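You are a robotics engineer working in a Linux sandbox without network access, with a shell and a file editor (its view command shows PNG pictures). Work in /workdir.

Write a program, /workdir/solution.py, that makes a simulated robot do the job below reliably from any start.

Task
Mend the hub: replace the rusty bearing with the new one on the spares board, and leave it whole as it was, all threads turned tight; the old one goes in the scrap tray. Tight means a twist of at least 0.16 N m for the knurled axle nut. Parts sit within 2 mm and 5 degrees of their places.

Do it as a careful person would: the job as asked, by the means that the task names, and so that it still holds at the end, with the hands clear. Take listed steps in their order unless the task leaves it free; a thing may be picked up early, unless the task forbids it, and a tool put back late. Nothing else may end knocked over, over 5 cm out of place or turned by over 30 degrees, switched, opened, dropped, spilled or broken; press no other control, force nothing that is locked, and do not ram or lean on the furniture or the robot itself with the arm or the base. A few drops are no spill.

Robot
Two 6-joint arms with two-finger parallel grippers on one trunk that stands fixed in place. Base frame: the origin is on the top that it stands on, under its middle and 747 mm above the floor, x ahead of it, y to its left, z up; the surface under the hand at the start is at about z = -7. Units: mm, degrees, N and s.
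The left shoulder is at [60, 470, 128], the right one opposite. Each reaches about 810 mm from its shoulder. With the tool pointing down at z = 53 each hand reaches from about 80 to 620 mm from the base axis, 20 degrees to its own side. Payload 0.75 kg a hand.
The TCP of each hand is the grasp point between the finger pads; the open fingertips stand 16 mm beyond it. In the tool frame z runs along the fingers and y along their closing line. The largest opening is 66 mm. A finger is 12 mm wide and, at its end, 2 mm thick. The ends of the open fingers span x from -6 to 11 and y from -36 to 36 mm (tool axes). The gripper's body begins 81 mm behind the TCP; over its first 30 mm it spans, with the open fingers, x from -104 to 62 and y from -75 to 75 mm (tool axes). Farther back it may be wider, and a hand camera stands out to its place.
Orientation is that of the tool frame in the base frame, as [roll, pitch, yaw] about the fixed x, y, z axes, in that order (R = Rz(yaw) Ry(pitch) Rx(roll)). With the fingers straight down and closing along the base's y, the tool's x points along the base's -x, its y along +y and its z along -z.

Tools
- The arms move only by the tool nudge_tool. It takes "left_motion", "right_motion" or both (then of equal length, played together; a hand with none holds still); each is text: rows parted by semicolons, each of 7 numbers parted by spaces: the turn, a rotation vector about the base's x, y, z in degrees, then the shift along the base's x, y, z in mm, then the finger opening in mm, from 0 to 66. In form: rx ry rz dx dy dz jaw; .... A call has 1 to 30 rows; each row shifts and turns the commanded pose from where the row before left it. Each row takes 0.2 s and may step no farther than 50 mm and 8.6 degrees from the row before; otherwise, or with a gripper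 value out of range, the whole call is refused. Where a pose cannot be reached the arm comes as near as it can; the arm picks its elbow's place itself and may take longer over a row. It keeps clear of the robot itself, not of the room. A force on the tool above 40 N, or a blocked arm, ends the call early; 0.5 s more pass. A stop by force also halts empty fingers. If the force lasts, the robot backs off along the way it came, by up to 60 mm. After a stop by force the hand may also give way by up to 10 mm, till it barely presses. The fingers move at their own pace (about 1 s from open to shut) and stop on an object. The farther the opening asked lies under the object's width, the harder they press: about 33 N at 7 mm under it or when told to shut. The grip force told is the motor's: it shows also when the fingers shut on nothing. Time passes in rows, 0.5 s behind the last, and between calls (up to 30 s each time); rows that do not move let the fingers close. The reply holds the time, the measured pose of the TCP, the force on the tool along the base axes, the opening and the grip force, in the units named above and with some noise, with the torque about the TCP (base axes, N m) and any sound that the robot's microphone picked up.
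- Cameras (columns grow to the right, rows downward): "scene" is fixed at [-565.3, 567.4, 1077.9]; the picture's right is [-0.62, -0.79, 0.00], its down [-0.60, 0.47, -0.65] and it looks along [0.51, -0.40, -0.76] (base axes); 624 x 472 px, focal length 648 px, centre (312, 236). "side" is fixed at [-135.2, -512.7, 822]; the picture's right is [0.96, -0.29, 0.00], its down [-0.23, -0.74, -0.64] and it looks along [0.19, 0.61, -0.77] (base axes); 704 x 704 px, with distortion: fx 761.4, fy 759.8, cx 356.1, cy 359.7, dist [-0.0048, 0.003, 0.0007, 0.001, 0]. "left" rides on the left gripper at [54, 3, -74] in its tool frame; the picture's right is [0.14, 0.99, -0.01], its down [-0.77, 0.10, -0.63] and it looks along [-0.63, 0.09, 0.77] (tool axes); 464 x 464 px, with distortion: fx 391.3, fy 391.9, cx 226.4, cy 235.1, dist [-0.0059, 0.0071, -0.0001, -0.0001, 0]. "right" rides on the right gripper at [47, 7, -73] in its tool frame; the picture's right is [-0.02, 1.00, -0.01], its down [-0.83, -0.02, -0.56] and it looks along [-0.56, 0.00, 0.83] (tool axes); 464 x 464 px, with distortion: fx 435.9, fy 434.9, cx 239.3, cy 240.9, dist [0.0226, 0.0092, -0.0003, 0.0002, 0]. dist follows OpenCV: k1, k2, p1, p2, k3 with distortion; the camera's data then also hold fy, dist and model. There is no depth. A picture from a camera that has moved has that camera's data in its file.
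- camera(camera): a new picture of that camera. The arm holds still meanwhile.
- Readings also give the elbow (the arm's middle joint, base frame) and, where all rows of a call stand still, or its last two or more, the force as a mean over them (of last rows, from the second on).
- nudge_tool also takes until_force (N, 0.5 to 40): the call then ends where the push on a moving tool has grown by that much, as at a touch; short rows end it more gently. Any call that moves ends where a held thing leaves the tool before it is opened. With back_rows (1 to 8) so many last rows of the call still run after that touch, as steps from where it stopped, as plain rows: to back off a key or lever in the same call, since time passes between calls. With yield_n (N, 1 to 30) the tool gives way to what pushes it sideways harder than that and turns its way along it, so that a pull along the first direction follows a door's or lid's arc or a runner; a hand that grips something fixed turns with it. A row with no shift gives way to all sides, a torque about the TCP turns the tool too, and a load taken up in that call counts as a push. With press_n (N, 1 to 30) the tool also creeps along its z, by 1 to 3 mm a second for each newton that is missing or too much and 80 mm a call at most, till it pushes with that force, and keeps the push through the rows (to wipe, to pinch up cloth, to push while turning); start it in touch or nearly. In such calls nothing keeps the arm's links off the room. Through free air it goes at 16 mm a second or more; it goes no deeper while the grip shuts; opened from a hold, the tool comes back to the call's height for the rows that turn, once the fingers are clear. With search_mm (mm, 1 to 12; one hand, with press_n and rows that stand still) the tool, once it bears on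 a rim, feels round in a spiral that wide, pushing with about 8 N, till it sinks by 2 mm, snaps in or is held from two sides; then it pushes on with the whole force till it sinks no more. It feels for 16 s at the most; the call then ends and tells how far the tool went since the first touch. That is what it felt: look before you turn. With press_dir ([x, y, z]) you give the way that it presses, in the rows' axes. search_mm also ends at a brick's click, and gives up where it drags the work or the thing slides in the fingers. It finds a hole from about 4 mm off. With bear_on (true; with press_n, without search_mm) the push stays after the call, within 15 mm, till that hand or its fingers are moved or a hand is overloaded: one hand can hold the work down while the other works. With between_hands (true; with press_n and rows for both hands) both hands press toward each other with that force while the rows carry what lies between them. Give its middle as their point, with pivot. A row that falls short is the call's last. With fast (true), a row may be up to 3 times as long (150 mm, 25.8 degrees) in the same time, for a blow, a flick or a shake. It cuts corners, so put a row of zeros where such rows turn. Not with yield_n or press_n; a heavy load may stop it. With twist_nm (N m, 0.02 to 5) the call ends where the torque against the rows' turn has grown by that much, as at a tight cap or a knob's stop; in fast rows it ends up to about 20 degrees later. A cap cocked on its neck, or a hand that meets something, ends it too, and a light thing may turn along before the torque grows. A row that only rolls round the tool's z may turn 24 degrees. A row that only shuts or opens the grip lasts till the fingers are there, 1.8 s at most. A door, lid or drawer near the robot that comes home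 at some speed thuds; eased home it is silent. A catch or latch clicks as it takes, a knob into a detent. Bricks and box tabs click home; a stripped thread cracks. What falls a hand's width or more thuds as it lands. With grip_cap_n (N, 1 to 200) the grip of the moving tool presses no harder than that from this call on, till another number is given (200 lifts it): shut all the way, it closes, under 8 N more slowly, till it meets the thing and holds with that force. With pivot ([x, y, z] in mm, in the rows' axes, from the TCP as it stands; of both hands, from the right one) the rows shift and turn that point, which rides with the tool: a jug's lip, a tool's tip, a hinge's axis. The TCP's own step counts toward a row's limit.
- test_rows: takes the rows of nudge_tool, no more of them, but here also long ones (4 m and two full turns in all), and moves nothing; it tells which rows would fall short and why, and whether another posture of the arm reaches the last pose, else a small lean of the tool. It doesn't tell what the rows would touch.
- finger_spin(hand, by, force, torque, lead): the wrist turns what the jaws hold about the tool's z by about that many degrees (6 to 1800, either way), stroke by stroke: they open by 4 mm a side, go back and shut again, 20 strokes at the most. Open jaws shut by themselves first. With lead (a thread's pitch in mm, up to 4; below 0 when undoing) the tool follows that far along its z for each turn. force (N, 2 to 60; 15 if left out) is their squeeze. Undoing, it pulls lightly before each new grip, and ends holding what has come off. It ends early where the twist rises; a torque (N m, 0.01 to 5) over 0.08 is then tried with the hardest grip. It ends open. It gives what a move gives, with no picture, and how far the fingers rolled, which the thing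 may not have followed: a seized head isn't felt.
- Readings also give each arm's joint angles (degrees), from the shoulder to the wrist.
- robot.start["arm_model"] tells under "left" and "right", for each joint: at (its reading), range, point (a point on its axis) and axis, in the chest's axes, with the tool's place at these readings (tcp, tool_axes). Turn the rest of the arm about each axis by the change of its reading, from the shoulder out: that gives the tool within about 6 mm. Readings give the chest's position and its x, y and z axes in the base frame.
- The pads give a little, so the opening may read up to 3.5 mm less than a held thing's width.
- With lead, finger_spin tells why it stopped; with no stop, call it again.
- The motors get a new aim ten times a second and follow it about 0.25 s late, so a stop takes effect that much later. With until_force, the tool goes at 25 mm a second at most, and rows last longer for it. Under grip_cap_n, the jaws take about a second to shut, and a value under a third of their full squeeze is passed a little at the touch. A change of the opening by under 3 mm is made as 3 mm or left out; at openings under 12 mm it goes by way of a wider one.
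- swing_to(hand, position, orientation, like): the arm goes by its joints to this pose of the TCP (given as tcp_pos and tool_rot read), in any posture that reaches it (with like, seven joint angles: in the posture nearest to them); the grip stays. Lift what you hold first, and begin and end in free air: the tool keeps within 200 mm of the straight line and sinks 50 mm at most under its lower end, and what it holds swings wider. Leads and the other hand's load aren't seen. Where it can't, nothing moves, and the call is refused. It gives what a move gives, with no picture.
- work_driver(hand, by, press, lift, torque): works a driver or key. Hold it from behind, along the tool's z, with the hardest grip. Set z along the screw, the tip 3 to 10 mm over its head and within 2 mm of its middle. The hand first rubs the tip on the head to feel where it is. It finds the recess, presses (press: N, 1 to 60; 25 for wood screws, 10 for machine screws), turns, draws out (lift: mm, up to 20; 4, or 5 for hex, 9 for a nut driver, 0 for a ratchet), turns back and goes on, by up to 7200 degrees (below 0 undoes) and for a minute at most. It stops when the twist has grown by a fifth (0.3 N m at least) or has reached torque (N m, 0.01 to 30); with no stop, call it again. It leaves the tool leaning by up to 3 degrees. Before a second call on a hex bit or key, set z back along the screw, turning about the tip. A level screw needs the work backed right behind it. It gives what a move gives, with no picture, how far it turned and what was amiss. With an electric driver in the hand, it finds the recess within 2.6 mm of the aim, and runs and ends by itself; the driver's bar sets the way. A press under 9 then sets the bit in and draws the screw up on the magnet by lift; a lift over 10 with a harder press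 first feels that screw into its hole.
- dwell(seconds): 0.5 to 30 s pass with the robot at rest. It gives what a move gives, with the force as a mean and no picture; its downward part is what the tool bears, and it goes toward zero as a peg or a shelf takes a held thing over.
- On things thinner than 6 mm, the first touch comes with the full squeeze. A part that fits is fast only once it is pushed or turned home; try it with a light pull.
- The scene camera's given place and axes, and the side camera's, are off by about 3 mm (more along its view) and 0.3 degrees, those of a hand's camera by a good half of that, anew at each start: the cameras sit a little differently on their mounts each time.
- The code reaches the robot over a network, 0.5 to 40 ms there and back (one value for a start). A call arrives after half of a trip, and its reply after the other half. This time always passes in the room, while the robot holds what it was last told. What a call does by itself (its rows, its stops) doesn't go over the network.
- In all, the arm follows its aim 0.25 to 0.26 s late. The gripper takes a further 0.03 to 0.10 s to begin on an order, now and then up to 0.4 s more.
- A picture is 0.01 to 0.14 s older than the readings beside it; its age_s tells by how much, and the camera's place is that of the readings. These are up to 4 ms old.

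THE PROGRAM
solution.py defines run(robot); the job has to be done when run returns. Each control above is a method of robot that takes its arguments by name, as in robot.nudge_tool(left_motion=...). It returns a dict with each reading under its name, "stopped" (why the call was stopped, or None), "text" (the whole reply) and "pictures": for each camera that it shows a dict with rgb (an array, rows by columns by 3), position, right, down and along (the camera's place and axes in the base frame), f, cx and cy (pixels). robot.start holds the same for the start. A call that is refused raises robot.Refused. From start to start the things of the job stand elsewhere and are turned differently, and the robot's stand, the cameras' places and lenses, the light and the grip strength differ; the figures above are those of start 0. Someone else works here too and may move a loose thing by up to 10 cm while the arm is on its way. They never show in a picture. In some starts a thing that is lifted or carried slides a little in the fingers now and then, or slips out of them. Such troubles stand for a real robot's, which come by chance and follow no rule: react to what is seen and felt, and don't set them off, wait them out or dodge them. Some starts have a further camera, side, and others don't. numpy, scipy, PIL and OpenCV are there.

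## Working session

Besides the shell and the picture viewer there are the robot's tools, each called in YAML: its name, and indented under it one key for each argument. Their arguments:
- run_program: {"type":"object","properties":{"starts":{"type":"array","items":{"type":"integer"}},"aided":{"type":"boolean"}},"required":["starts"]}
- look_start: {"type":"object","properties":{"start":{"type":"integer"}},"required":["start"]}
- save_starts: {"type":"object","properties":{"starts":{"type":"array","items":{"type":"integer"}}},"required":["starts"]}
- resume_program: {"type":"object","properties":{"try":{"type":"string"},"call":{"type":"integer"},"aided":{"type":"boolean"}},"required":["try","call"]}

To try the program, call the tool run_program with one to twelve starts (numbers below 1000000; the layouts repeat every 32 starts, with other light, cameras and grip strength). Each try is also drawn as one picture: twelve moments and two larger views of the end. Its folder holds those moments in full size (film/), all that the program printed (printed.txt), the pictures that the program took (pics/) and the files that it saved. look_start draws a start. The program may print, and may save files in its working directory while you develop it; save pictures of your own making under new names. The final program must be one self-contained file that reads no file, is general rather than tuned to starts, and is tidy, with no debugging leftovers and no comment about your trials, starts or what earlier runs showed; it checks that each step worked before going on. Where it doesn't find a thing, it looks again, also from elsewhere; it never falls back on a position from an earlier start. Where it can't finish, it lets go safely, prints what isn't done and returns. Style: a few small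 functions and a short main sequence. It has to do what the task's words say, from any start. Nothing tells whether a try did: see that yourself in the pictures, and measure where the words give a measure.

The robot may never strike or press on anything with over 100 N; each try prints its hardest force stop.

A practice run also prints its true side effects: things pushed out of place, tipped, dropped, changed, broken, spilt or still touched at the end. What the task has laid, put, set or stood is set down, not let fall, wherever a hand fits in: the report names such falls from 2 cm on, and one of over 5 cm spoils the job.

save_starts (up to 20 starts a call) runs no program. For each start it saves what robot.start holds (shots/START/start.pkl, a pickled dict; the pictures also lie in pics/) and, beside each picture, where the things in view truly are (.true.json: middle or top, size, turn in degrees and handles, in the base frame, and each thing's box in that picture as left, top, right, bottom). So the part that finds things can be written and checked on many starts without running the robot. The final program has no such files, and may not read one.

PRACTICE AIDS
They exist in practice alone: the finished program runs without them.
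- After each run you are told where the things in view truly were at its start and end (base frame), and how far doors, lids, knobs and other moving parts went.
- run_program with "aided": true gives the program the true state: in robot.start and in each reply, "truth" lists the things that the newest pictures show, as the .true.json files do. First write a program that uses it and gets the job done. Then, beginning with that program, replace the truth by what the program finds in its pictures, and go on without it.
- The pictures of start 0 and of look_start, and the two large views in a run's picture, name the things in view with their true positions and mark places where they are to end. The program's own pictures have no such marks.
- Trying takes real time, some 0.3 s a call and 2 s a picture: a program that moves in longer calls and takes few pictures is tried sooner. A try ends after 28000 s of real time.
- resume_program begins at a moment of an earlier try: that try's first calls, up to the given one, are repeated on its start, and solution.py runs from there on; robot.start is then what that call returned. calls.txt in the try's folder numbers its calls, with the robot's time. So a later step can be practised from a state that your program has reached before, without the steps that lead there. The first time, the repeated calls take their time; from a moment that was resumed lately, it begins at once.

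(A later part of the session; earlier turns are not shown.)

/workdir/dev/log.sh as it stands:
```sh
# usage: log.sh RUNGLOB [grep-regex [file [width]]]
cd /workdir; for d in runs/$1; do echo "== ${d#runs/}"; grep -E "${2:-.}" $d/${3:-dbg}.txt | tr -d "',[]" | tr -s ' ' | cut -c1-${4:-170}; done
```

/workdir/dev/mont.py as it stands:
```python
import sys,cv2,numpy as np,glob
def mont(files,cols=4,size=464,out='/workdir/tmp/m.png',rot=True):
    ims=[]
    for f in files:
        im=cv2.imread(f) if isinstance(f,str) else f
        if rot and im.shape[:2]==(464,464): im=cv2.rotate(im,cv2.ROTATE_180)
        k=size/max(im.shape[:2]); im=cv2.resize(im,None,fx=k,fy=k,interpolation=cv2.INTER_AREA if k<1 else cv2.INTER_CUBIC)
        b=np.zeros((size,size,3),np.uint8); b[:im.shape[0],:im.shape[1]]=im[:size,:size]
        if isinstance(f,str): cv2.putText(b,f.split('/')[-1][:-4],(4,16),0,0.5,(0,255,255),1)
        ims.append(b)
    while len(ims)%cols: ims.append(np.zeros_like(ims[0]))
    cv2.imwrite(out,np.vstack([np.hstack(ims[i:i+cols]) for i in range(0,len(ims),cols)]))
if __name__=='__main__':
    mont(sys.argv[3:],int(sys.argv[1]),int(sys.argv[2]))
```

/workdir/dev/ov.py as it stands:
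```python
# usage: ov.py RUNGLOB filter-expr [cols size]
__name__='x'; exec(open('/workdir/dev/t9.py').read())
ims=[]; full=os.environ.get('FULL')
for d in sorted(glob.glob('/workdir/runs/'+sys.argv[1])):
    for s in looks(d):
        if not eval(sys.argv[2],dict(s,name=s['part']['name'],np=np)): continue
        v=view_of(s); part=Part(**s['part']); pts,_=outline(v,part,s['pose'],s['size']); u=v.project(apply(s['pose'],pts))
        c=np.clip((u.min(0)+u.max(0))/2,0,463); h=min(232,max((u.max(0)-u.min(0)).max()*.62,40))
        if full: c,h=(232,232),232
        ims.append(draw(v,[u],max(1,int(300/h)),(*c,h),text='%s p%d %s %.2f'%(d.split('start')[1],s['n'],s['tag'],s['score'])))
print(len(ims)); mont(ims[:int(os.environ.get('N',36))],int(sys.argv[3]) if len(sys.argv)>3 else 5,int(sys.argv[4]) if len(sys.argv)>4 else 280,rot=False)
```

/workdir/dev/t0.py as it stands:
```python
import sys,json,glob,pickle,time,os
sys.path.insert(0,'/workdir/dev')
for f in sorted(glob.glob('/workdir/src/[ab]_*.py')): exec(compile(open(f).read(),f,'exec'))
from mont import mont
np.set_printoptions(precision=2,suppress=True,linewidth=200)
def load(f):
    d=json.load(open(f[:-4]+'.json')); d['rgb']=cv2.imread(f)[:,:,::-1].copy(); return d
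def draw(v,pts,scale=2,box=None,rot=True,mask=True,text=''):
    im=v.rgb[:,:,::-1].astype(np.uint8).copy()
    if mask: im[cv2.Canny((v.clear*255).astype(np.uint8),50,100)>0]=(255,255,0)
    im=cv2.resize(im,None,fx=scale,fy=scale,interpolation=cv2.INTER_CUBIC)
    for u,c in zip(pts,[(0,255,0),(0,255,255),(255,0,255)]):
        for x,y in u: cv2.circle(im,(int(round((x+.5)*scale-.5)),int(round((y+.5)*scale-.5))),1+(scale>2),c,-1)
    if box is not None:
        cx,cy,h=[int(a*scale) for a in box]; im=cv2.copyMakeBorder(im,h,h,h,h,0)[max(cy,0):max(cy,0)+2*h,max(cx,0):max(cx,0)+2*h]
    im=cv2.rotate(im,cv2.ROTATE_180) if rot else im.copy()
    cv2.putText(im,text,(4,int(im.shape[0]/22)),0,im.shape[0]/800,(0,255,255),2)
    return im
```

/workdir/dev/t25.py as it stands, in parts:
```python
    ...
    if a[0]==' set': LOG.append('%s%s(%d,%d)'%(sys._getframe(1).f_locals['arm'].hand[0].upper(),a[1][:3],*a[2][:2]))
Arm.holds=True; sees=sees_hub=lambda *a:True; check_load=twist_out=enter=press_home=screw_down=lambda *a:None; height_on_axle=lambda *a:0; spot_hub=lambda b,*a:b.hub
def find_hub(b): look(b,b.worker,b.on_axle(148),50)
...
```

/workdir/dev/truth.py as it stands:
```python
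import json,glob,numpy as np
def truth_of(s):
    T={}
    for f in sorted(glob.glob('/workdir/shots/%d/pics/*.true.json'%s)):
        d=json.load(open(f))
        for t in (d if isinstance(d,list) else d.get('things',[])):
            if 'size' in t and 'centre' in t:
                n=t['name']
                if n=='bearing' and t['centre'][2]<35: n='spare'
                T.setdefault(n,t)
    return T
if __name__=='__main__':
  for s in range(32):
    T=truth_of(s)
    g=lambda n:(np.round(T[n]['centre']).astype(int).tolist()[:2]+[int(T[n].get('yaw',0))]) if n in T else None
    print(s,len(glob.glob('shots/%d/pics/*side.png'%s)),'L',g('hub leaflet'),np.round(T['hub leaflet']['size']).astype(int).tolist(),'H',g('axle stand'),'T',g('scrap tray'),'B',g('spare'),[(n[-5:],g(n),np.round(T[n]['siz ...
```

run_program:
  starts: [113,123,118]
  aided: true

```text
start 113: the program ran to its end; ended at 926 s after 720 calls; force stops 0; side effects: none; picture: runs/056_start113/film.png
truly, at the start (base frame, mm): axle stand middle [69.0, -148.0, 70.0], turned -99.0 degrees; hub shell middle [69.0, -148.0, 81.0], turned -99.0 degrees; bearing middle [181.0, -376.0, 11.0], turned -157.0 degrees; dust cap middle [69.0, -148.0, 123.0], turned -99.0 degrees; knurled axle nut middle [69.0, -148.0, 138.0], turned 126.0 degrees; rusty bearing middle [69.0, -148.0, 112.0], turned -99.0 degrees; scrap tray top [193.0, 142.0, 3.0], turned 77.0 degrees; spares board middle [156.0, -331.0, 3.0], turned -106.0 degrees; orange t-shirt middle [488.0, 369.0, 32.0], its own corners (two of the hem, then the upper outer ends) [[483.0, 456.0, 1.0], [493.0, 377.0, 1.0], [385.0, 333.0, 0.0], [568.0, 418.0, 0.0]], the middle of its top edge [450.0, 283.0, 1.0], 21%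 lying open; hub leaflet middle [463.0, -96.0, 132.0], turned -104.0 degrees
truly, at the end (base frame, mm): axle stand middle [70.0, -148.0, 70.0], turned -100.0 degrees; bearing middle [70.0, -148.0, 50.0], turned -99.0 degrees; hub shell middle [70.0, -148.0, 81.0], turned -98.0 degrees; bearing middle [70.0, -148.0, 113.0], turned -83.0 degrees; dust cap middle [70.0, -149.0, 124.0], turned -102.0 degrees; knurled axle nut middle [70.0, -148.0, 135.0], turned 127.0 degrees; rusty bearing middle [195.0, 142.0, 8.0], turned -30.0 degrees; scrap tray top [193.0, 142.0, 3.0], turned 77.0 degrees; orange t-shirt middle [488.0, 369.0, 32.0], its own corners (two of the hem, then the upper outer ends) [[483.0, 456.0, 1.0], [493.0, 377.0, 1.0], [385.0, 333.0, 0.0], [568.0, 418.0, 0.0]], the middle of its top edge [450.0, 283.0, 1.0], 21% lying open; spares board middle [156.0, -330.0, 3.0], turned -106.0 degrees; hub leaflet middle [463.0, -96.0, 132.0], turned -104.0 degrees; scrap tray middle [193.0, 142.0, 10.0], turned -103.0 degrees
The hub is mended, and the rusty bearing is in the scrap tray.

start 123: the program ran to its end; ended at 1016 s after 608 calls; force stops 0; side effects: none; picture: runs/056_start123/film.png
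truly, at the start (base frame, mm): axle stand middle [191.0, 0.0, 61.0], turned -109.0 degrees; hub shell middle [191.0, 0.0, 71.0], turned -109.0 degrees; bearing middle [213.0, -192.0, 0.0], turned 22.0 degrees; dust cap middle [191.0, 0.0, 113.0], turned -109.0 degrees; knurled axle nut middle [191.0, 0.0, 126.0], turned -109.0 degrees; rusty bearing middle [191.0, 0.0, 103.0], turned -109.0 degrees; scrap tray top [86.0, 216.0, -5.0], turned 113.0 degrees; hub leaflet middle [401.0, 118.0, 123.0], turned -71.0 degrees; spares board middle [205.0, -241.0, -6.0], turned -112.0 degrees; scrap tray middle [86.0, 216.0, 2.0], turned -67.0 degrees; orange t-shirt middle [330.0, 524.0, 23.0], its own corners (two of the hem, then the upper outer ends) [[304.0, 606.0, -8.0], [333.0, 532.0, -8.0], [239.0, 463.0, -8.0], [395.0, 590.0, -8.0]], the middle of its top edge [314.0, 431.0, -7.0], 21% lying open
truly, at the end (base frame, mm): axle stand middle [190.0, 0.0, 61.0], turned -109.0 degrees; spacer tube middle [191.0, 0.0, 72.0], turned -99.0 degrees; hub shell middle [190.0, 0.0, 71.0], turned -97.0 degrees; bearing middle [213.0, -192.0, 0.0], turned 22.0 degrees; dust cap middle [125.0, -124.0, -3.0], turned -81.0 degrees; knurled axle nut middle [267.0, -112.0, -4.0], turned 108.0 degrees; rusty bearing middle [87.0, 220.0, -1.0], turned -78.0 degrees; scrap tray top [86.0, 216.0, -5.0], turned 113.0 degrees; orange t-shirt middle [330.0, 524.0, 23.0], its own corners (two of the hem, then the upper outer ends) [[304.0, 606.0, -8.0], [333.0, 532.0, -8.0], [239.0, 463.0, -8.0], [395.0, 590.0, -8.0]], the middle of its top edge [314.0, 431.0, -7.0], 21% lying open; spares board middle [205.0, -241.0, -6.0], turned -112.0 degrees; hub leaflet middle [401.0, 118.0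, 123.0], turned -71.0 degrees
Stopped because the new bearing is no longer where it was. Not done: mount new bearing, mount dust cap, mount axle nut.

start 118: the program ran to its end; ended at 983 s after 770 calls; force stops 0; side effects: none; picture: runs/056_start118/film.png
truly, at the start (base frame, mm): axle stand middle [139.0, -29.0, 65.0], turned -69.0 degrees; hub shell middle [139.0, -29.0, 76.0], turned -69.0 degrees; bearing middle [108.0, -203.0, 5.0], turned -136.0 degrees; dust cap middle [139.0, -29.0, 120.0], turned -69.0 degrees; knurled axle nut middle [139.0, -29.0, 135.0], turned 154.0 degrees; rusty bearing middle [139.0, -29.0, 109.0], turned -69.0 degrees; scrap tray top [10.0, 292.0, -3.0], turned 87.0 degrees; hub leaflet middle [407.0, 96.0, 125.0], turned -73.0 degrees; spares board middle [129.0, -226.0, -3.0], turned -103.0 degrees; scrap tray middle [10.0, 292.0, 3.0], turned -93.0 degrees
truly, at the end (base frame, mm): axle stand middle [143.0, -32.0, 65.0], turned -73.0 degrees; hub shell middle [143.0, -32.0, 76.0], turned -64.0 degrees; bearing middle [143.0, -32.0, 109.0], turned -139.0 degrees; dust cap middle [143.0, -32.0, 120.0], turned -70.0 degrees; knurled axle nut middle [143.0, -32.0, 133.0], turned 51.0 degrees; rusty bearing middle [32.0, 288.0, 2.0], turned -162.0 degrees; scrap tray top [10.0, 292.0, -3.0], turned 87.0 degrees; orange t-shirt middle [291.0, 549.0, 25.0], its own corners (two of the hem, then the upper outer ends) [[259.0, 629.0, -6.0], [293.0, 558.0, -6.0], [205.0, 481.0, -6.0], [352.0, 620.0, -6.0]], the middle of its top edge [282.0, 455.0, -5.0], 21% lying open; hub leaflet middle [407.0, 96.0, 125.0], turned -73.0 degrees; spares board middle [129.0, -226.0, -3.0], turned -102.0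 degrees
The hub is mended, and the rusty bearing is in the scrap tray.
```

```bash
cd /workdir; bash dev/log.sh '056*' 'TROUB|!|Error|travel' dbg 200 | grep -v 'torque grew' | cut -c1-170 | awk '!s[$3$4$5$6$NF]++ || /==/'; grep -h 'see loose new' runs/056_start113/all.txt | head -4 | cut -c1-150;  grep -h 'see loose new' runs/056_start123/all.txt | head -5 | cut -c1-150
```

```text
== 056_start113
347/455 TROUBLE the right arm has no room or reach | mount:1616 slide_on:1375 over_axle:1343 fetch:1223 pick_up:1102 posture:711
363/489 ! right "right hand out of reach approached as far as the arm can: row 4 (row 4: the arm would meet the robots body; short by 7.0 mm and 1.0 degrees)" 188.18 -386
363/489 TROUBLE the right arm was stopped on its way | mount:1616 slide_on:1375 over_axle:1343 fetch:1223 pick_up:1111 grasp:1057 move:534 play:491
== 056_start118
576/723 TROUBLE the fingers missed the axle nut | mount:1616 start_nut:1492 over_axle:1343 fetch:1223 pick_up:1111 grasp:1063
== 056_start123
463/635 TROUBLE the new bearing is no longer where it was | mount:1616 slide_on:1375 over_axle:1343 fetch:1223 pick_up:1107
343/443   see loose new bearing [ 177.1  -373.52    2.21] [ 21.4 -15.6] 0.93 scores [0.76 0.76 0.93] p42
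347/455   see loose new bearing [ 183.9  -377.13    2.95] [-0.1 -0.1] 0.93 scores [0.91 0.93 0.93] p43
358/473   see loose new bearing [ 179.   -373.27    4.85] [ 15.8 -22. ] 0.92 scores [0.77 0.77 0.92] p44
362/486   see loose new bearing [ 182.15 -374.28    6.  ] [ 12.5 -23.3] 0.92 scores [0.88 0.88 0.92] p45
454/600   see loose new bearing [ 194.03 -210.04   35.65] [57.2 -2.5] 0.03 scores [0.   0.   0.03] p49
457/608   see loose new bearing [ 211.17 -192.54    0.82] [ 6.  20.8] 0.81 scores [0.   0.   0.81] p50
460/630   see loose new bearing [ 210.79 -190.6    -1.06] [-0.  0.] 0.93 scores [0.89 0.93 0.93] p51
463/635   see loose new bearing [ 216.51 -180.43  -21.37] [-0.  0.] 0.7 scores [0. 0. 0.] p52
473/645   see loose new bearing [ 210.22 -193.7     4.98] [ 7.9 20.3] 0.87 scores [0.   0.   0.86] p53
```

```bash
cd /workdir; sed -i 's/spot_hub=lambda b,\*a:b.hub/spot_hub=lambda b,*a:(1,b.hub)/' dev/t25.py; grep -h 'see loose new' runs/056_start123/all.txt | tail -n +6 | head -12 | cut -c1-130; grep -B7 'fingers missed the axle nut' runs/056_start118/all.txt | cut -c1-200; grep -o -E "^[0-9/]+ +[a-zA-Z]+ [a-z_]* ?[a-z]*.*\('axle st', [-0-9, ]+" runs/056_start118/all.txt | sed -E "s/^([0-9/]+ +[a-zA-Z]+ [a-z_0-9.-]*).*axle st',/\1/" | awk '{k=$(NF-3)$(NF-2); if(k!=p) print; p=k}'; N=10 python3 dev/ov.py '056_start1[12]3' 'tag=="loose" and name=="new bearing" and n!=49' 5 250
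```

```text
476/665   see loose new bearing [ 211.46 -191.     -0.56] [-3.4  4.3] 0.92 scores [0.88 0.91 0.92] p54
479/671   see loose new bearing [ 211.56 -182.4   -21.38] [0.  0.1] 0.79 scores [-0.  0.  0.] p55
489/682   see loose new bearing [ 222.51 -179.16  -23.16] [0.  0.1] 0.57 scores [0. 0. 0.] p56
492/690   see loose new bearing [ 226.06 -185.73  -23.27] [0. 0.] 0.62 scores [0. 0. 0.] p57
499/704   see loose new bearing [ 223.58 -180.8   -23.94] [0. 0.] 0.6 scores [0. 0. 0.] p60
502/716   see loose new bearing [ 167.2  -370.63   48.61] [ 0.6 57.3] 0.12 scores [0.   0.   0.12] p61
505/744   see loose new bearing [ 217.47 -185.77  -28.5 ] [-0.   0.1] 0.87 scores [0. 0. 0.] p62
508/752   see loose new bearing [ 211.05 -195.59    7.1 ] [ 8.1 21.6] 0.73 scores [0.   0.   0.73] p63
511/772   see loose new bearing [ 210.37 -193.37    3.9 ] [ 7.9 21.2] 0.86 scores [0.   0.   0.85] p64
514/794   see loose new bearing [ 211.15 -190.44   -0.35] [-0.  0.] 0.94 scores [0.9  0.94 0.94] p65
517/799   see loose new bearing [ 218.33 -183.01  -18.29] [-0.   0.1] 0.72 scores [0. 0. 0.] p66
527/809   see loose new bearing [ 210.36 -193.69    5.18] [ 8.1 20.1] 0.88 scores [0.   0.   0.86] p67
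559/705 STEP mount axle nut [('axle st', 139, -29, 65, 0), ('knurled', 213, -140, -1, 0)]
559/705    travel right [ 200.16 -168.46   74.02] [ 63.  13. 106.   4.  63.   3.] room 24 ends 45 10
562/709   see loose axle nut [ 215.97 -140.29    0.37] [0. 0.] 0.71 scores [0.71 0.71 0.71] p60
562/709    travel right [ 215.98 -140.28   56.7 ] [ 63.  20. 101.   4.  62.   3.] room 39 ends 39 4
565/712   see loose axle nut [ 215.89 -139.19   -1.02] [-0.   0.1] 0.64 scores [0.64 0.64 0.64] p61
574/722    creep 1 12.5/4 7.8/5 5.3/5 2.9/4 2.2/5 0.9/4 0.4/4 -1.1/5 aim 0.0 [-1.23 -0.74] trim [ 0.   0.  -0.1  0.3 -0.1 -0.3]
576/723  grasp axle nut 0.0 22.5 f -1.9 [-1.13 -0.25  5.1 ]
576/723 TROUBLE the fingers missed the axle nut | mount:1616 start_nut:1492 over_axle:1343 fetch:1223 pick_up:1111 grasp:1063
2/2 STEP survey 139, -29, 65, 0
654/820  nut 10.1 138, -29, 65, 0
719/911  nut 2.7 140, -30, 65, 0
733/931  nut 1.9 143, -31, 65, 0
762/974  mounted axle 143, -32, 65, 0
39
```

View /workdir/tmp/m.png

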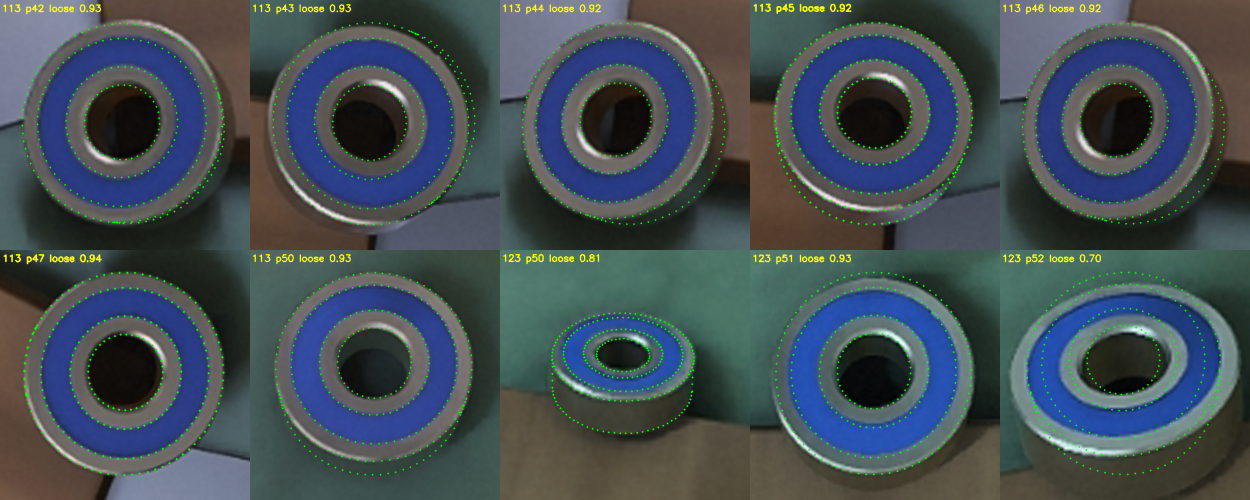

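```bash
cd /workdir && wc -l src/*.py && cat src/e_find.py
```

```text
  162 src/a_head.py
  184 src/b_vision.py
  238 src/c_arm.py
  158 src/d_bench.py
  277 src/e_find.py
  233 src/f_handle.py
  263 src/g_hub.py
   38 src/y_debug.py
  149 src/z_main.py
 1702 total
# ---------------------------------------------------------------- finding things

SWINGS = (0, 20, -20, 40, -40, 65, -65, 90, -90, 120, -120, 150, -150)
DOUBTS = {5: 0, 15: 0.1, 75: 0.1, 85: 0.04, 95: 0.04, 105: 0.2, 125: 0.15, 160: 0.2, 175: 0.12}    # tilt: doubt


def backed(arm, pose, distance):
    """The pose drawn back so that the camera sees its place between the fingers, or else beside the load."""
    eye = arm.mount[:3, 3]
    if not arm.load:
        return pose @ frame(distance * eye / norm(eye))
    sight = arm.mount[:3, :3] @ [np.sign(eye @ arm.mount[:3, 0]) * (0.14 + arm.load.radius / 100), -0.32, 1]
    return pose @ frame(-eye - sight / sight[2] * (distance + arm.load.pinch - eye[2]))


def look(bench, arm, place, distance, swing=0):
    """A picture of a place from the arm's camera."""
    poses = (backed(arm, pointing(place, arm.heading(place) + swing + more, lean), distance)
             for lean in (0, 15, -15, 30, 45) for more in SWINGS)
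    pose = bench.posture(arm, poses, (), 66, 0)
    arm.jaw = arm.jaw if arm.load else 66
    bench.travel(arm, pose)
    return arm.view()


def sightings(views, part, height):
    """Places on the table where the fixed cameras see the part's colour, the likeliest first."""
    places = lattice((300, 480, 0), 5) + [120, 0, 0]
    score = sum(colour_match(view, part, frame([0, 0, height]), 1, places) ** 2 for view in views)
    found = []
    while score.max() > 0.04 and len(found) < 3:
        found.append(places[score.argmax()] * 1.)
        score[norm(places - found[-1], axis=1) < 50] = 0
    return found


def guesses(bench, part, last, height=0):
    """Places to look for a thing, with the distance to look from: where it was, then farther afield."""
    if last is not None:
        yield from ((last, 70), (last, 170))
    if part.colour:
        for arm in bench.arms:
            bench.rest(arm)
        yield from ((place, 120) for place in sightings(bench.overview(), part, height))
    places = lattice((200, 400, 0), 130) + [140., 0, 0]
    for index in np.argsort(norm(places - (bench.hub if last is None else last), axis=1)):
        yield places[index], 170


def spot_hub(bench, view, place, reach, play=(3, 3, 0.5, 0.4)):
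    """How clearly the picture shows the hub near a place (over 0 will do), and where its foot fits best."""
    base = next((part for part in bench.stack if part.colour == 'red'), AXLE)
    model = base.joined([part for part in [AXLE, *bench.stack] if part not in (base, NUT)])
    model = replace(model, screens=base.solids_of([NUT_TRAVEL] * (NUT in bench.stack)))
    pose = search(view, model, raised(frame(place), base.seat * bench.size), bench.size, reach)
    pose = fit(view, model, pose, bench.size, play)
    shown(view, model, pose, bench.size, 'hub')  #D
    margin = match(view, model, pose, bench.size)[0] - (0.28 if base.colour else 0.42) + 0.18 * (reach < 10)
    return margin, apply(pose, [0, 0, model.height * bench.size]) - [0, 0, AXLE.height * bench.size]


def sees_hub(bench, view, reach, place=None):
    """Whether the picture shows the hub; if so, its place is updated."""
    margin, place = spot_hub(bench, view, bench.hub if place is None else place, reach)
    if margin > 0:
        bench.hub = place * [1, 1, 0]
    return margin > 0


def find_hub(bench):
    """Look at the hub from close by, after searching for it if it has been moved; gives the picture."""
    for place, distance in guesses(bench, SHELL, bench.hub, SHELL.seat):
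        with suppress(NoRoom):
            if distance == 70 or sees_hub(bench, look(bench, bench.worker, place + [0, 0, 110], distance), 110, place):
                before = bench.hub
                view = look(bench, bench.worker, bench.on_axle(AXLE.height), 50)
                if sees_hub(bench, view, 30) and norm(bench.hub - before) < 15:
                    return view
    raise Trouble('the hub is not to be seen')


def height_on_axle(bench, view, part, highest):
    """How far above its seat the picture shows a part on the axle; None if it is not there."""
    model = replace(part, screens=part.solids_of([each for each in [AXLE, *bench.stack] if each.seat != part.seat]))
    pose, shifts = frame(bench.on_axle(part.seat)), np.arange(-2, highest, 0.5)[:, None] * [0, 0, 1]
    pose = frame(shifts[match(view, model, pose, bench.size, shifts).argmax()]) @ pose
    pose = fit(view, model, pose, bench.size, (0.1, 0.1, 2, 0.1), (3, 2))
    shown(view, model, pose, bench.size, 'axle', lift=pose[2, 3] - part.seat * bench.size)  #D
    return pose[2, 3] - part.seat * bench.size if match(view, model, pose, bench.size)[0] > 0.42 else None


def spot_loose(bench, view, part, pose, reach):
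    """How well, and in what pose, the picture shows a loose part that lies about as in the given pose."""
    pose = search(view, part, pose, bench.size, reach, 12 if reach < 50 else 24)
    pose = fit(view, part, pose, bench.size, (5, 5, 5, 0.3 if abs(pose[2, 2]) > 0.99 else 10))
    eye, sight = view.pose[:3, 3], gap(pose, view.pose)[:3]
    x, y, _ = apply(inv(bench.leaflet), eye - sight * eye[2] / sight[2])
    printed = reach > 50 and x > 8 and abs(y) < LEAFLET_WIDTH / 2 + 20
    grounded = -12 < apply(pose, part.rims * bench.size)[:, 2].min() < 45 and norm(pose[:2, 3]) > TRUNK[0, 3]
    edge_on = not part.colour and part.height < part.radius and abs(sight @ pose[:3, 2]) < 0.2 * norm(sight)
    allowance = 1.3 if part is SPACER and not tipped(pose) else 1       # its polished sides mirror the table
    return (grounded and not printed and not edge_on) * allowance * match(view, part, pose, bench.size)[0], pose


def likeliest_pose(bench, view, part, pose, reach):
    """The best score and pose of a loose part near a pose; far from it, the part may lie in any way."""
    middle, found = frame([0, 0, part.height * bench.size / 2]), []

    def consider(poses, around):
        for each in poses:
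            score, each = spot_loose(bench, view, part, each, around)
            doubt = np.interp(tilt_of(each), *zip(*DOUBTS.items())) * (0.4 if part.colour else 1)
            if doubt and reach > 50:
                score = min(score, all_round_match(view, part, each, bench.size))
            found.append((score - doubt, score, each))
        return max(found, key=itemgetter(0))[1:]

    def tilted(place, tilt, yaws):
        return (upright(place, yaw) @ leaning(tilt) @ inv(middle) for yaw in yaws)

    level = frame(pose[:3, 3] * [1, 1, 0])
    score, best = consider([pose, level] + [reverse(level, part.height)] * (part is CAP), reach)
    tilts = [25] if part.colour == 'blue' or score < 0.52 else []
    if score < 0.68 and reach > 50:
        score, best = consider(tilted([*pose[:2, 3], part.radius], 90, range(0, 180, 20)), reach)
        tilts = [25, 50, 70, 125 if part is CAP else 90] if part.height < part.radius else [70, 90]
    for tilt in tilts:
        if score > 0.05:
            score, best = consider(tilted((best @ middle)[:3, 3], tilt, range(0, 360, 45 if tilt < 30 else 24)), 10)
    shown(view, part, best, bench.size, 'loose', scores=np.round([found[0][0], found[1][0], score], 2), guess_=pose, reach_=reach, loose_={k.name: v for k, v in bench.loose.items()})  #D
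    return score, best


def shell_way_round(bench, view, pose):
    """The shell's pose or its reverse, judged by the end that faces the camera: the lower end is red inside."""
    ends = pose, reverse(pose, SHELL.height * bench.size)
    near, far = sorted(ends, key=lambda each: norm(gap(each, view.pose)[:3]))
    bore = view.project(apply(near, circle(12, 0, 16)))[None]
    return near if view.sample(view.colour('red') - 0.4 * view.clear, bore).sum() > 0 else far


def sees(bench, view, part, pose, reach):
    """Whether the picture shows a loose part near a pose, apart from the things known; if so, its pose is updated."""
    others = {**bench.loose, AXLE.joined(bench.stack): frame(bench.hub)}
    for other in others.keys() - {part, TRAY}:
        if not part.colour or other.colour == part.colour:
            view.hide(apply(others[other], other.rims * bench.size))
    if not part.colour:
        view.clear *= ~ndimage.binary_erosion(view.colour('red') + view.colour('yellow') > 0.5, iterations=3)
    score, pose = likeliest_pose(bench, view, part, pose, reach)
    if score < (0.38 if part.colour == 'red' else 0.52):
        return False
    bench.loose[part] = shell_way_round(bench, view, pose) if part.colour == 'red' else pose
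    return True


def find(bench, part):
    """Look for a loose part; if it is not where it was expected, a look from another side has to confirm it."""
    def spot():
        return apply(bench.loose[part], [0, 0, part.height / 2]) * [1, 1, 0]

    def shows(place, distance, swing=0):
        view = look(bench, bench.nearest(place), place + [0, 0, 0.7 * part.height + 4], distance, swing)
        return sees(bench, view, part, frame(place), 0.45 * (distance + 100))

    for guess, distance in guesses(bench, part, spot() if part in bench.loose else None, 4):
        known = dict(bench.loose)
        with suppress(NoRoom):
            if shows(guess, distance):
                if norm(spot() - guess) < 25 or shows(spot(), 80, 40) or shows(spot(), 80, -40):
                    return
        bench.loose = known
    raise Trouble(f'the {part.name} is not to be seen')


def find_tray(bench, arm):
    """Look past the arm's load for a place in the tray that is well away from its walls."""
    for place, _ in guesses(bench, TRAY, bench.loose[TRAY][:3, 3] if TRAY in bench.loose else None):
        yellow = np.zeros_like(bench.bare)
        for swing in (0, 60, -60):
            with suppress(NoRoom):
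                view = look(bench, arm, place, 200, swing)
                yellow |= (plan(view, view.colour('yellow'), 15) > 0.3) & (distances(place) < 200)
                blobs = cv2.findContours(yellow.astype(np.uint8), cv2.RETR_EXTERNAL, cv2.CHAIN_APPROX_NONE)[0]
                hulls = sorted(map(cv2.convexHull, blobs), key=cv2.contourArea)[-1:]
                inside = CELL * ndimage.distance_transform_edt(cv2.fillPoly(np.zeros(yellow.shape), hulls, 1))
                note('  tray', place, inside.max(), level=2)  #D
                if inside.max() < 12:
                    break
                place = CELLS[inside > inside.max() - 5].mean(0)
                if inside.max() > 38:
                    bench.loose[TRAY] = frame(place)
                    return place
    raise Trouble('the scrap tray is not to be seen')


# ---------------------------------------------------------------- calibration

def adjust(bench, arm, looks):
    """Fit the joint offsets, the camera's mount and the hub's place and size so that all looks at it agree."""
    first = arm is bench.worker
    spread = np.r_[np.radians([3, 0.7, 0.7, 3, 3, 3]), 0, 5 * (not first), 8, np.radians([0.5, 0.5, 0]),
                   [1.5] * 3, np.radians([0.2] * 3), np.multiply([100, 100, 0, 0.06], first)]
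    hub, size = bench.hub, 1 if first else bench.size

    def misfit(change):
        values, errors = change * spread, [change]
        arm.offset, arm.base = values[:6], shifted(frame([0, 0, 4]), values[6:12])
        arm.mount, bench.hub, bench.size = shifted(arm.bracket, values[12:18]), hub + values[18:21], size + values[21]
        for joints, middle, axis in looks:
            camera = arm.pose_at(joints) @ arm.mount
            error = apply(camera, middle * bench.size) - bench.on_axle(FLANGE_TOP)
            errors += [error @ camera[:3, :3] / [0.25, 0.25, norm(middle) / 250], (camera[:2, :3] @ axis) / 0.015,
                       (arm.pose_at(joints) - arm.chain(joints)[1])[:1, 3] / 12]
        return np.concatenate(errors)

    left = misfit(least_squares(misfit, np.zeros(len(spread)), loss='soft_l1', f_scale=2).x)
    note(' adjust', np.degrees(arm.offset), gap(arm.base, frame())[2:5] * [1, 57, 57], gap(arm.mount, arm.bracket)[:3], round(bench.size, 4), bench.hub[:2], round(abs(left).max(), 1), level=2)  #D
    return abs(left).max()


def measure_shell(bench, arm, joints, view, reach, depth):
    """The joints, and the shell's flange and axis in the camera's frame; None if the picture does not show it."""
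    model = replace(SHELL, screens=SHELL.solids_of([BEARING, CAP, NUT_TRAVEL]))
    view.pose = arm.pose_at(joints) @ arm.mount
    pose = search(view, model, frame(bench.on_axle(SHELL.seat)), bench.size, reach, depth)
    pose = fit(view, model, pose, bench.size, (10, 10, 10, 5), (8, 5, 3, 2, 2) if depth else (3, 2, 2))
    shown(view, model, pose, bench.size, 'cal')  #D
    if match(view, model, pose, bench.size)[0] < 0.25:
        return None
    seen = inv(view.pose) @ pose
    return joints, apply(seen, [0, 0, (FLANGE_TOP - SHELL.seat) * bench.size]) / bench.size, seen[:3, 2]


def calibrate(bench, arm):
    """Look at the shell from several sides to learn where the hand and its camera truly are."""
    shots, looks = [], []
    for distance, swing in ((165, 0), (100, -80), (90, 0), (100, 80), (180, 60), (130, -40), (220, 0), (130, 40)):
        if len(looks) < 6 and (looks or distance > 150):
            with suppress(NoRoom):
                view = look(bench, arm, bench.on_axle(FLANGE_TOP), distance, swing)
                seen = measure_shell(bench, arm, arm.joints, view, 60, 40 if len(looks) < 3 else 8)
                if seen:
                    shots.append((arm.joints, view))
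                    looks.append(seen)
                    adjust(bench, arm, looks)
    looks = list(filter(None, (measure_shell(bench, arm, *shot, 4, 0) for shot in shots)))
    if len(looks) < 4 or adjust(bench, arm, looks) > 8:
        raise Trouble(f'the pictures of the {arm.hand} camera do not agree on the hub')


def touch(bench, height, jaw):
    """Lower the fingertips, astride the axle, till they touch; gives the pose at which they would be at a height."""
    arm = bench.worker
    find_hub(bench)
    place = bench.on_axle(height) + [0, 0, TIP]
    pose = bench.posture(arm, (pointing(place, arm.heading(place) + swing) for swing in SWINGS), [AXLE])
    arm.jaw = jaw * bench.size
    arm.move(raised(pose, (AXLE.height - height) * bench.size + 10))
    arm.creep(raised(pose, 8), stride=12)
    arm.creep(raised(pose, -8))
    arm.relax()
    return pose


def gauge_fingers(bench):
    """Touch the shell's flange to learn how far the worker's fingertips stand out from its camera."""
    arm = bench.worker
    pose = touch(bench, FLANGE_TOP, 47)
    longer = arm.pose[2, 3] - pose[2, 3]
    note(' gauge', longer, arm.width)  #D
    arm.move(raised(pose, 65))
    if abs(longer) > 7:
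        raise Trouble('the fingers do not touch the flange where it is seen')
    arm.base, arm.mount = raised(arm.base, -longer), frame([0, 0, -longer]) @ arm.mount
```

```bash
cd /workdir && cat dev/t9.py dev/t32.py dev/sim.py; ls dev; ls runs | tail -20
```

```text
exec(open('/workdir/dev/t0.py').read())
def looks(d):
    fs=[f for f in sorted(glob.glob(d+'/pics/*.png'),key=lambda f:int(os.path.basename(f).split('_')[0])) if '/000_' not in f]
    if not os.path.exists(d+'/shown.pkl'): return
    first=min(int(os.path.basename(f)[5:-4]) for f in glob.glob(d+'/state*.pkl')) if glob.glob(d+'/state*.pkl') else 0
    if first>2 and 'camera' in open(d+'/calls.txt').readlines()[first-1]: fs=fs[1:]
    for s in pickle.load(open(d+'/shown.pkl','rb')):
        s['file']=fs[s['n']]; yield s
def view_of(s):
    v=View(load(s['file']),s['cam']); v.clear=np.unpackbits(s['clear'])[:v.clear.size].reshape(v.clear.shape).astype(np.float32); return v
if __name__=='__main__':
  for d in sorted(glob.glob('runs/025*')):
    for hand in ('left','right'):
        H=[];B=[]
        for s in looks(d):
            if hand not in s['file']: continue
            v=view_of(s); p=circle(26,57,40); eye=apply(inv(s['pose']),v.pose[:3,3]); p=p[p[:,:2]@eye[:2]>0]
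            u=v.project(apply(s['pose'],p*s['size']))[None]; ok=v.sample(v.clear,u)[0]>.9
            H.append(np.array([v.sample(h,u)[0][ok] for h in v.hues]).T); B.append([np.median(h[v.clear>0]) for h in v.hues])
        H=np.vstack(H); print(d[9:],hand,np.percentile(H,[10,50,90],axis=0).T.ravel(),np.percentile(H[:,1]/H[:,0],[10,50]),np.median(B,0))
__name__='x'; exec(open('/workdir/dev/t9.py').read())
from collections import defaultdict
D=defaultdict(list)
for d in sorted(glob.glob('/workdir/runs/04[45]*')+glob.glob('/workdir/runs/05*')):
    for s in looks(d):
        if s['tag']!='loose': D[s['tag'],s['part']['name'],len(s['part']['solids']),len(s['part']['screens'])].append((s['score'],int(d.split('start')[1])))
for k in sorted(D):
    a=np.array(sorted(D[k])); print(k,len(a),np.percentile(a[:,0],[0,5,25,50,100]).round(2),a[:4,1])
import sys,glob,pickle,time,os
sys.path.insert(0,'/workdir/dev')
for f in sorted(glob.glob('/workdir/src/[a-w]_*.py')): exec(compile(open(f).read(),f,'exec'))
from truth import truth_of
from mont import mont
np.set_printoptions(precision=1,suppress=True,linewidth=200)
def note(*a,**k): pass
shown=heard=note
class Fake:
    def __init__(s,n): s.start=pickle.load(open('/workdir/shots/%d/start.pkl'%n,'rb'))
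    def camera(s,camera): return s.start
    Refused=KeyError
    def swing_to(s,**k): return s.start
def why(b,arm,path,obs,jaw):
    r=[b.clearance(arm,[j],obs,jaw,10) for j in path]; k=int(np.argmin(r)); j=path[k]; balls=arm.spheres(j,jaw)
    apart=norm(balls[:,None,:3]-obs[:,:3],axis=2)-balls[:,3:]-obs[:,3]; i,o=np.unravel_index(apart.argmin(),apart.shape)
    x,y,z=apply(inv(b.leaflet),balls[:,:3]).T
    lf=np.max([0.9*(LEAFLET_LEAN*z-x)-8,x-LEAFLET_DEPTH,abs(y)-LEAFLET_WIDTH/2-20,z-LEAFLET_HEIGHT-5],axis=0)-balls[:,3]
    print('    why',arm.hand,'%d/%d'%(k,len(path)),round(r[k]),np.degrees(j).round(),arm.pose_at(j)[:3,3].round(),'ball',i,obs[o].round(),round(apart.min()),'wrist',round(norm(balls[7,:2]-arm.shoulder[:2])-110),'wall',round(abs(arm.shoulder[1])+108-(abs(balls[:,1])+balls[:,3]).max()),'leaf',round(lf.min()),np.round(r).astype(int))
def state(path,n=0):
    class U(pickle.Unpickler):
        def persistent_load(s,k): return Fake(n) if k=='robot' else globals().get(k,k)
    return U(open(path,'rb')).load()[0]
all25.sh
arm0.py
base.py
build.py
build.sh
e1.py
e10.py
e11.py
e12.py
e13.py
e14.py
e15.py
e16.py
e17.py
e18.py
e19.py
e2.py
e20.py
e21.py
e3.py
e4.py
e5.py
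e6.py
e7.py
e8.py
e9.py
ed.py
kin.py
last.sh
log.sh
m1.py
m2.py
m3.py
mont.py
ov.py
sim.py
t0.py
t10.py
t11.py
t12.py
t13.py
t14.py
t15.py
t16.py
t17.py
t18.py
t19.py
t20.py
t21.py
t22.py
t23.py
t24.py
t25.py
t26.py
t27.py
t28.py
t29.py
t30.py
t31.py
t32.py
t5.py
t6.py
t7.py
t8.py
t9.py
truth.py
util1.py
vis0.py
054_start53
054_start56
054_start58
054_start60
054_start62
054_start63
054_start66
055_start101
055_start103
055_start105
055_start109
055_start113
055_start114
055_start118
055_start119
055_start121
055_start123
056_start113
056_start118
056_start123
```

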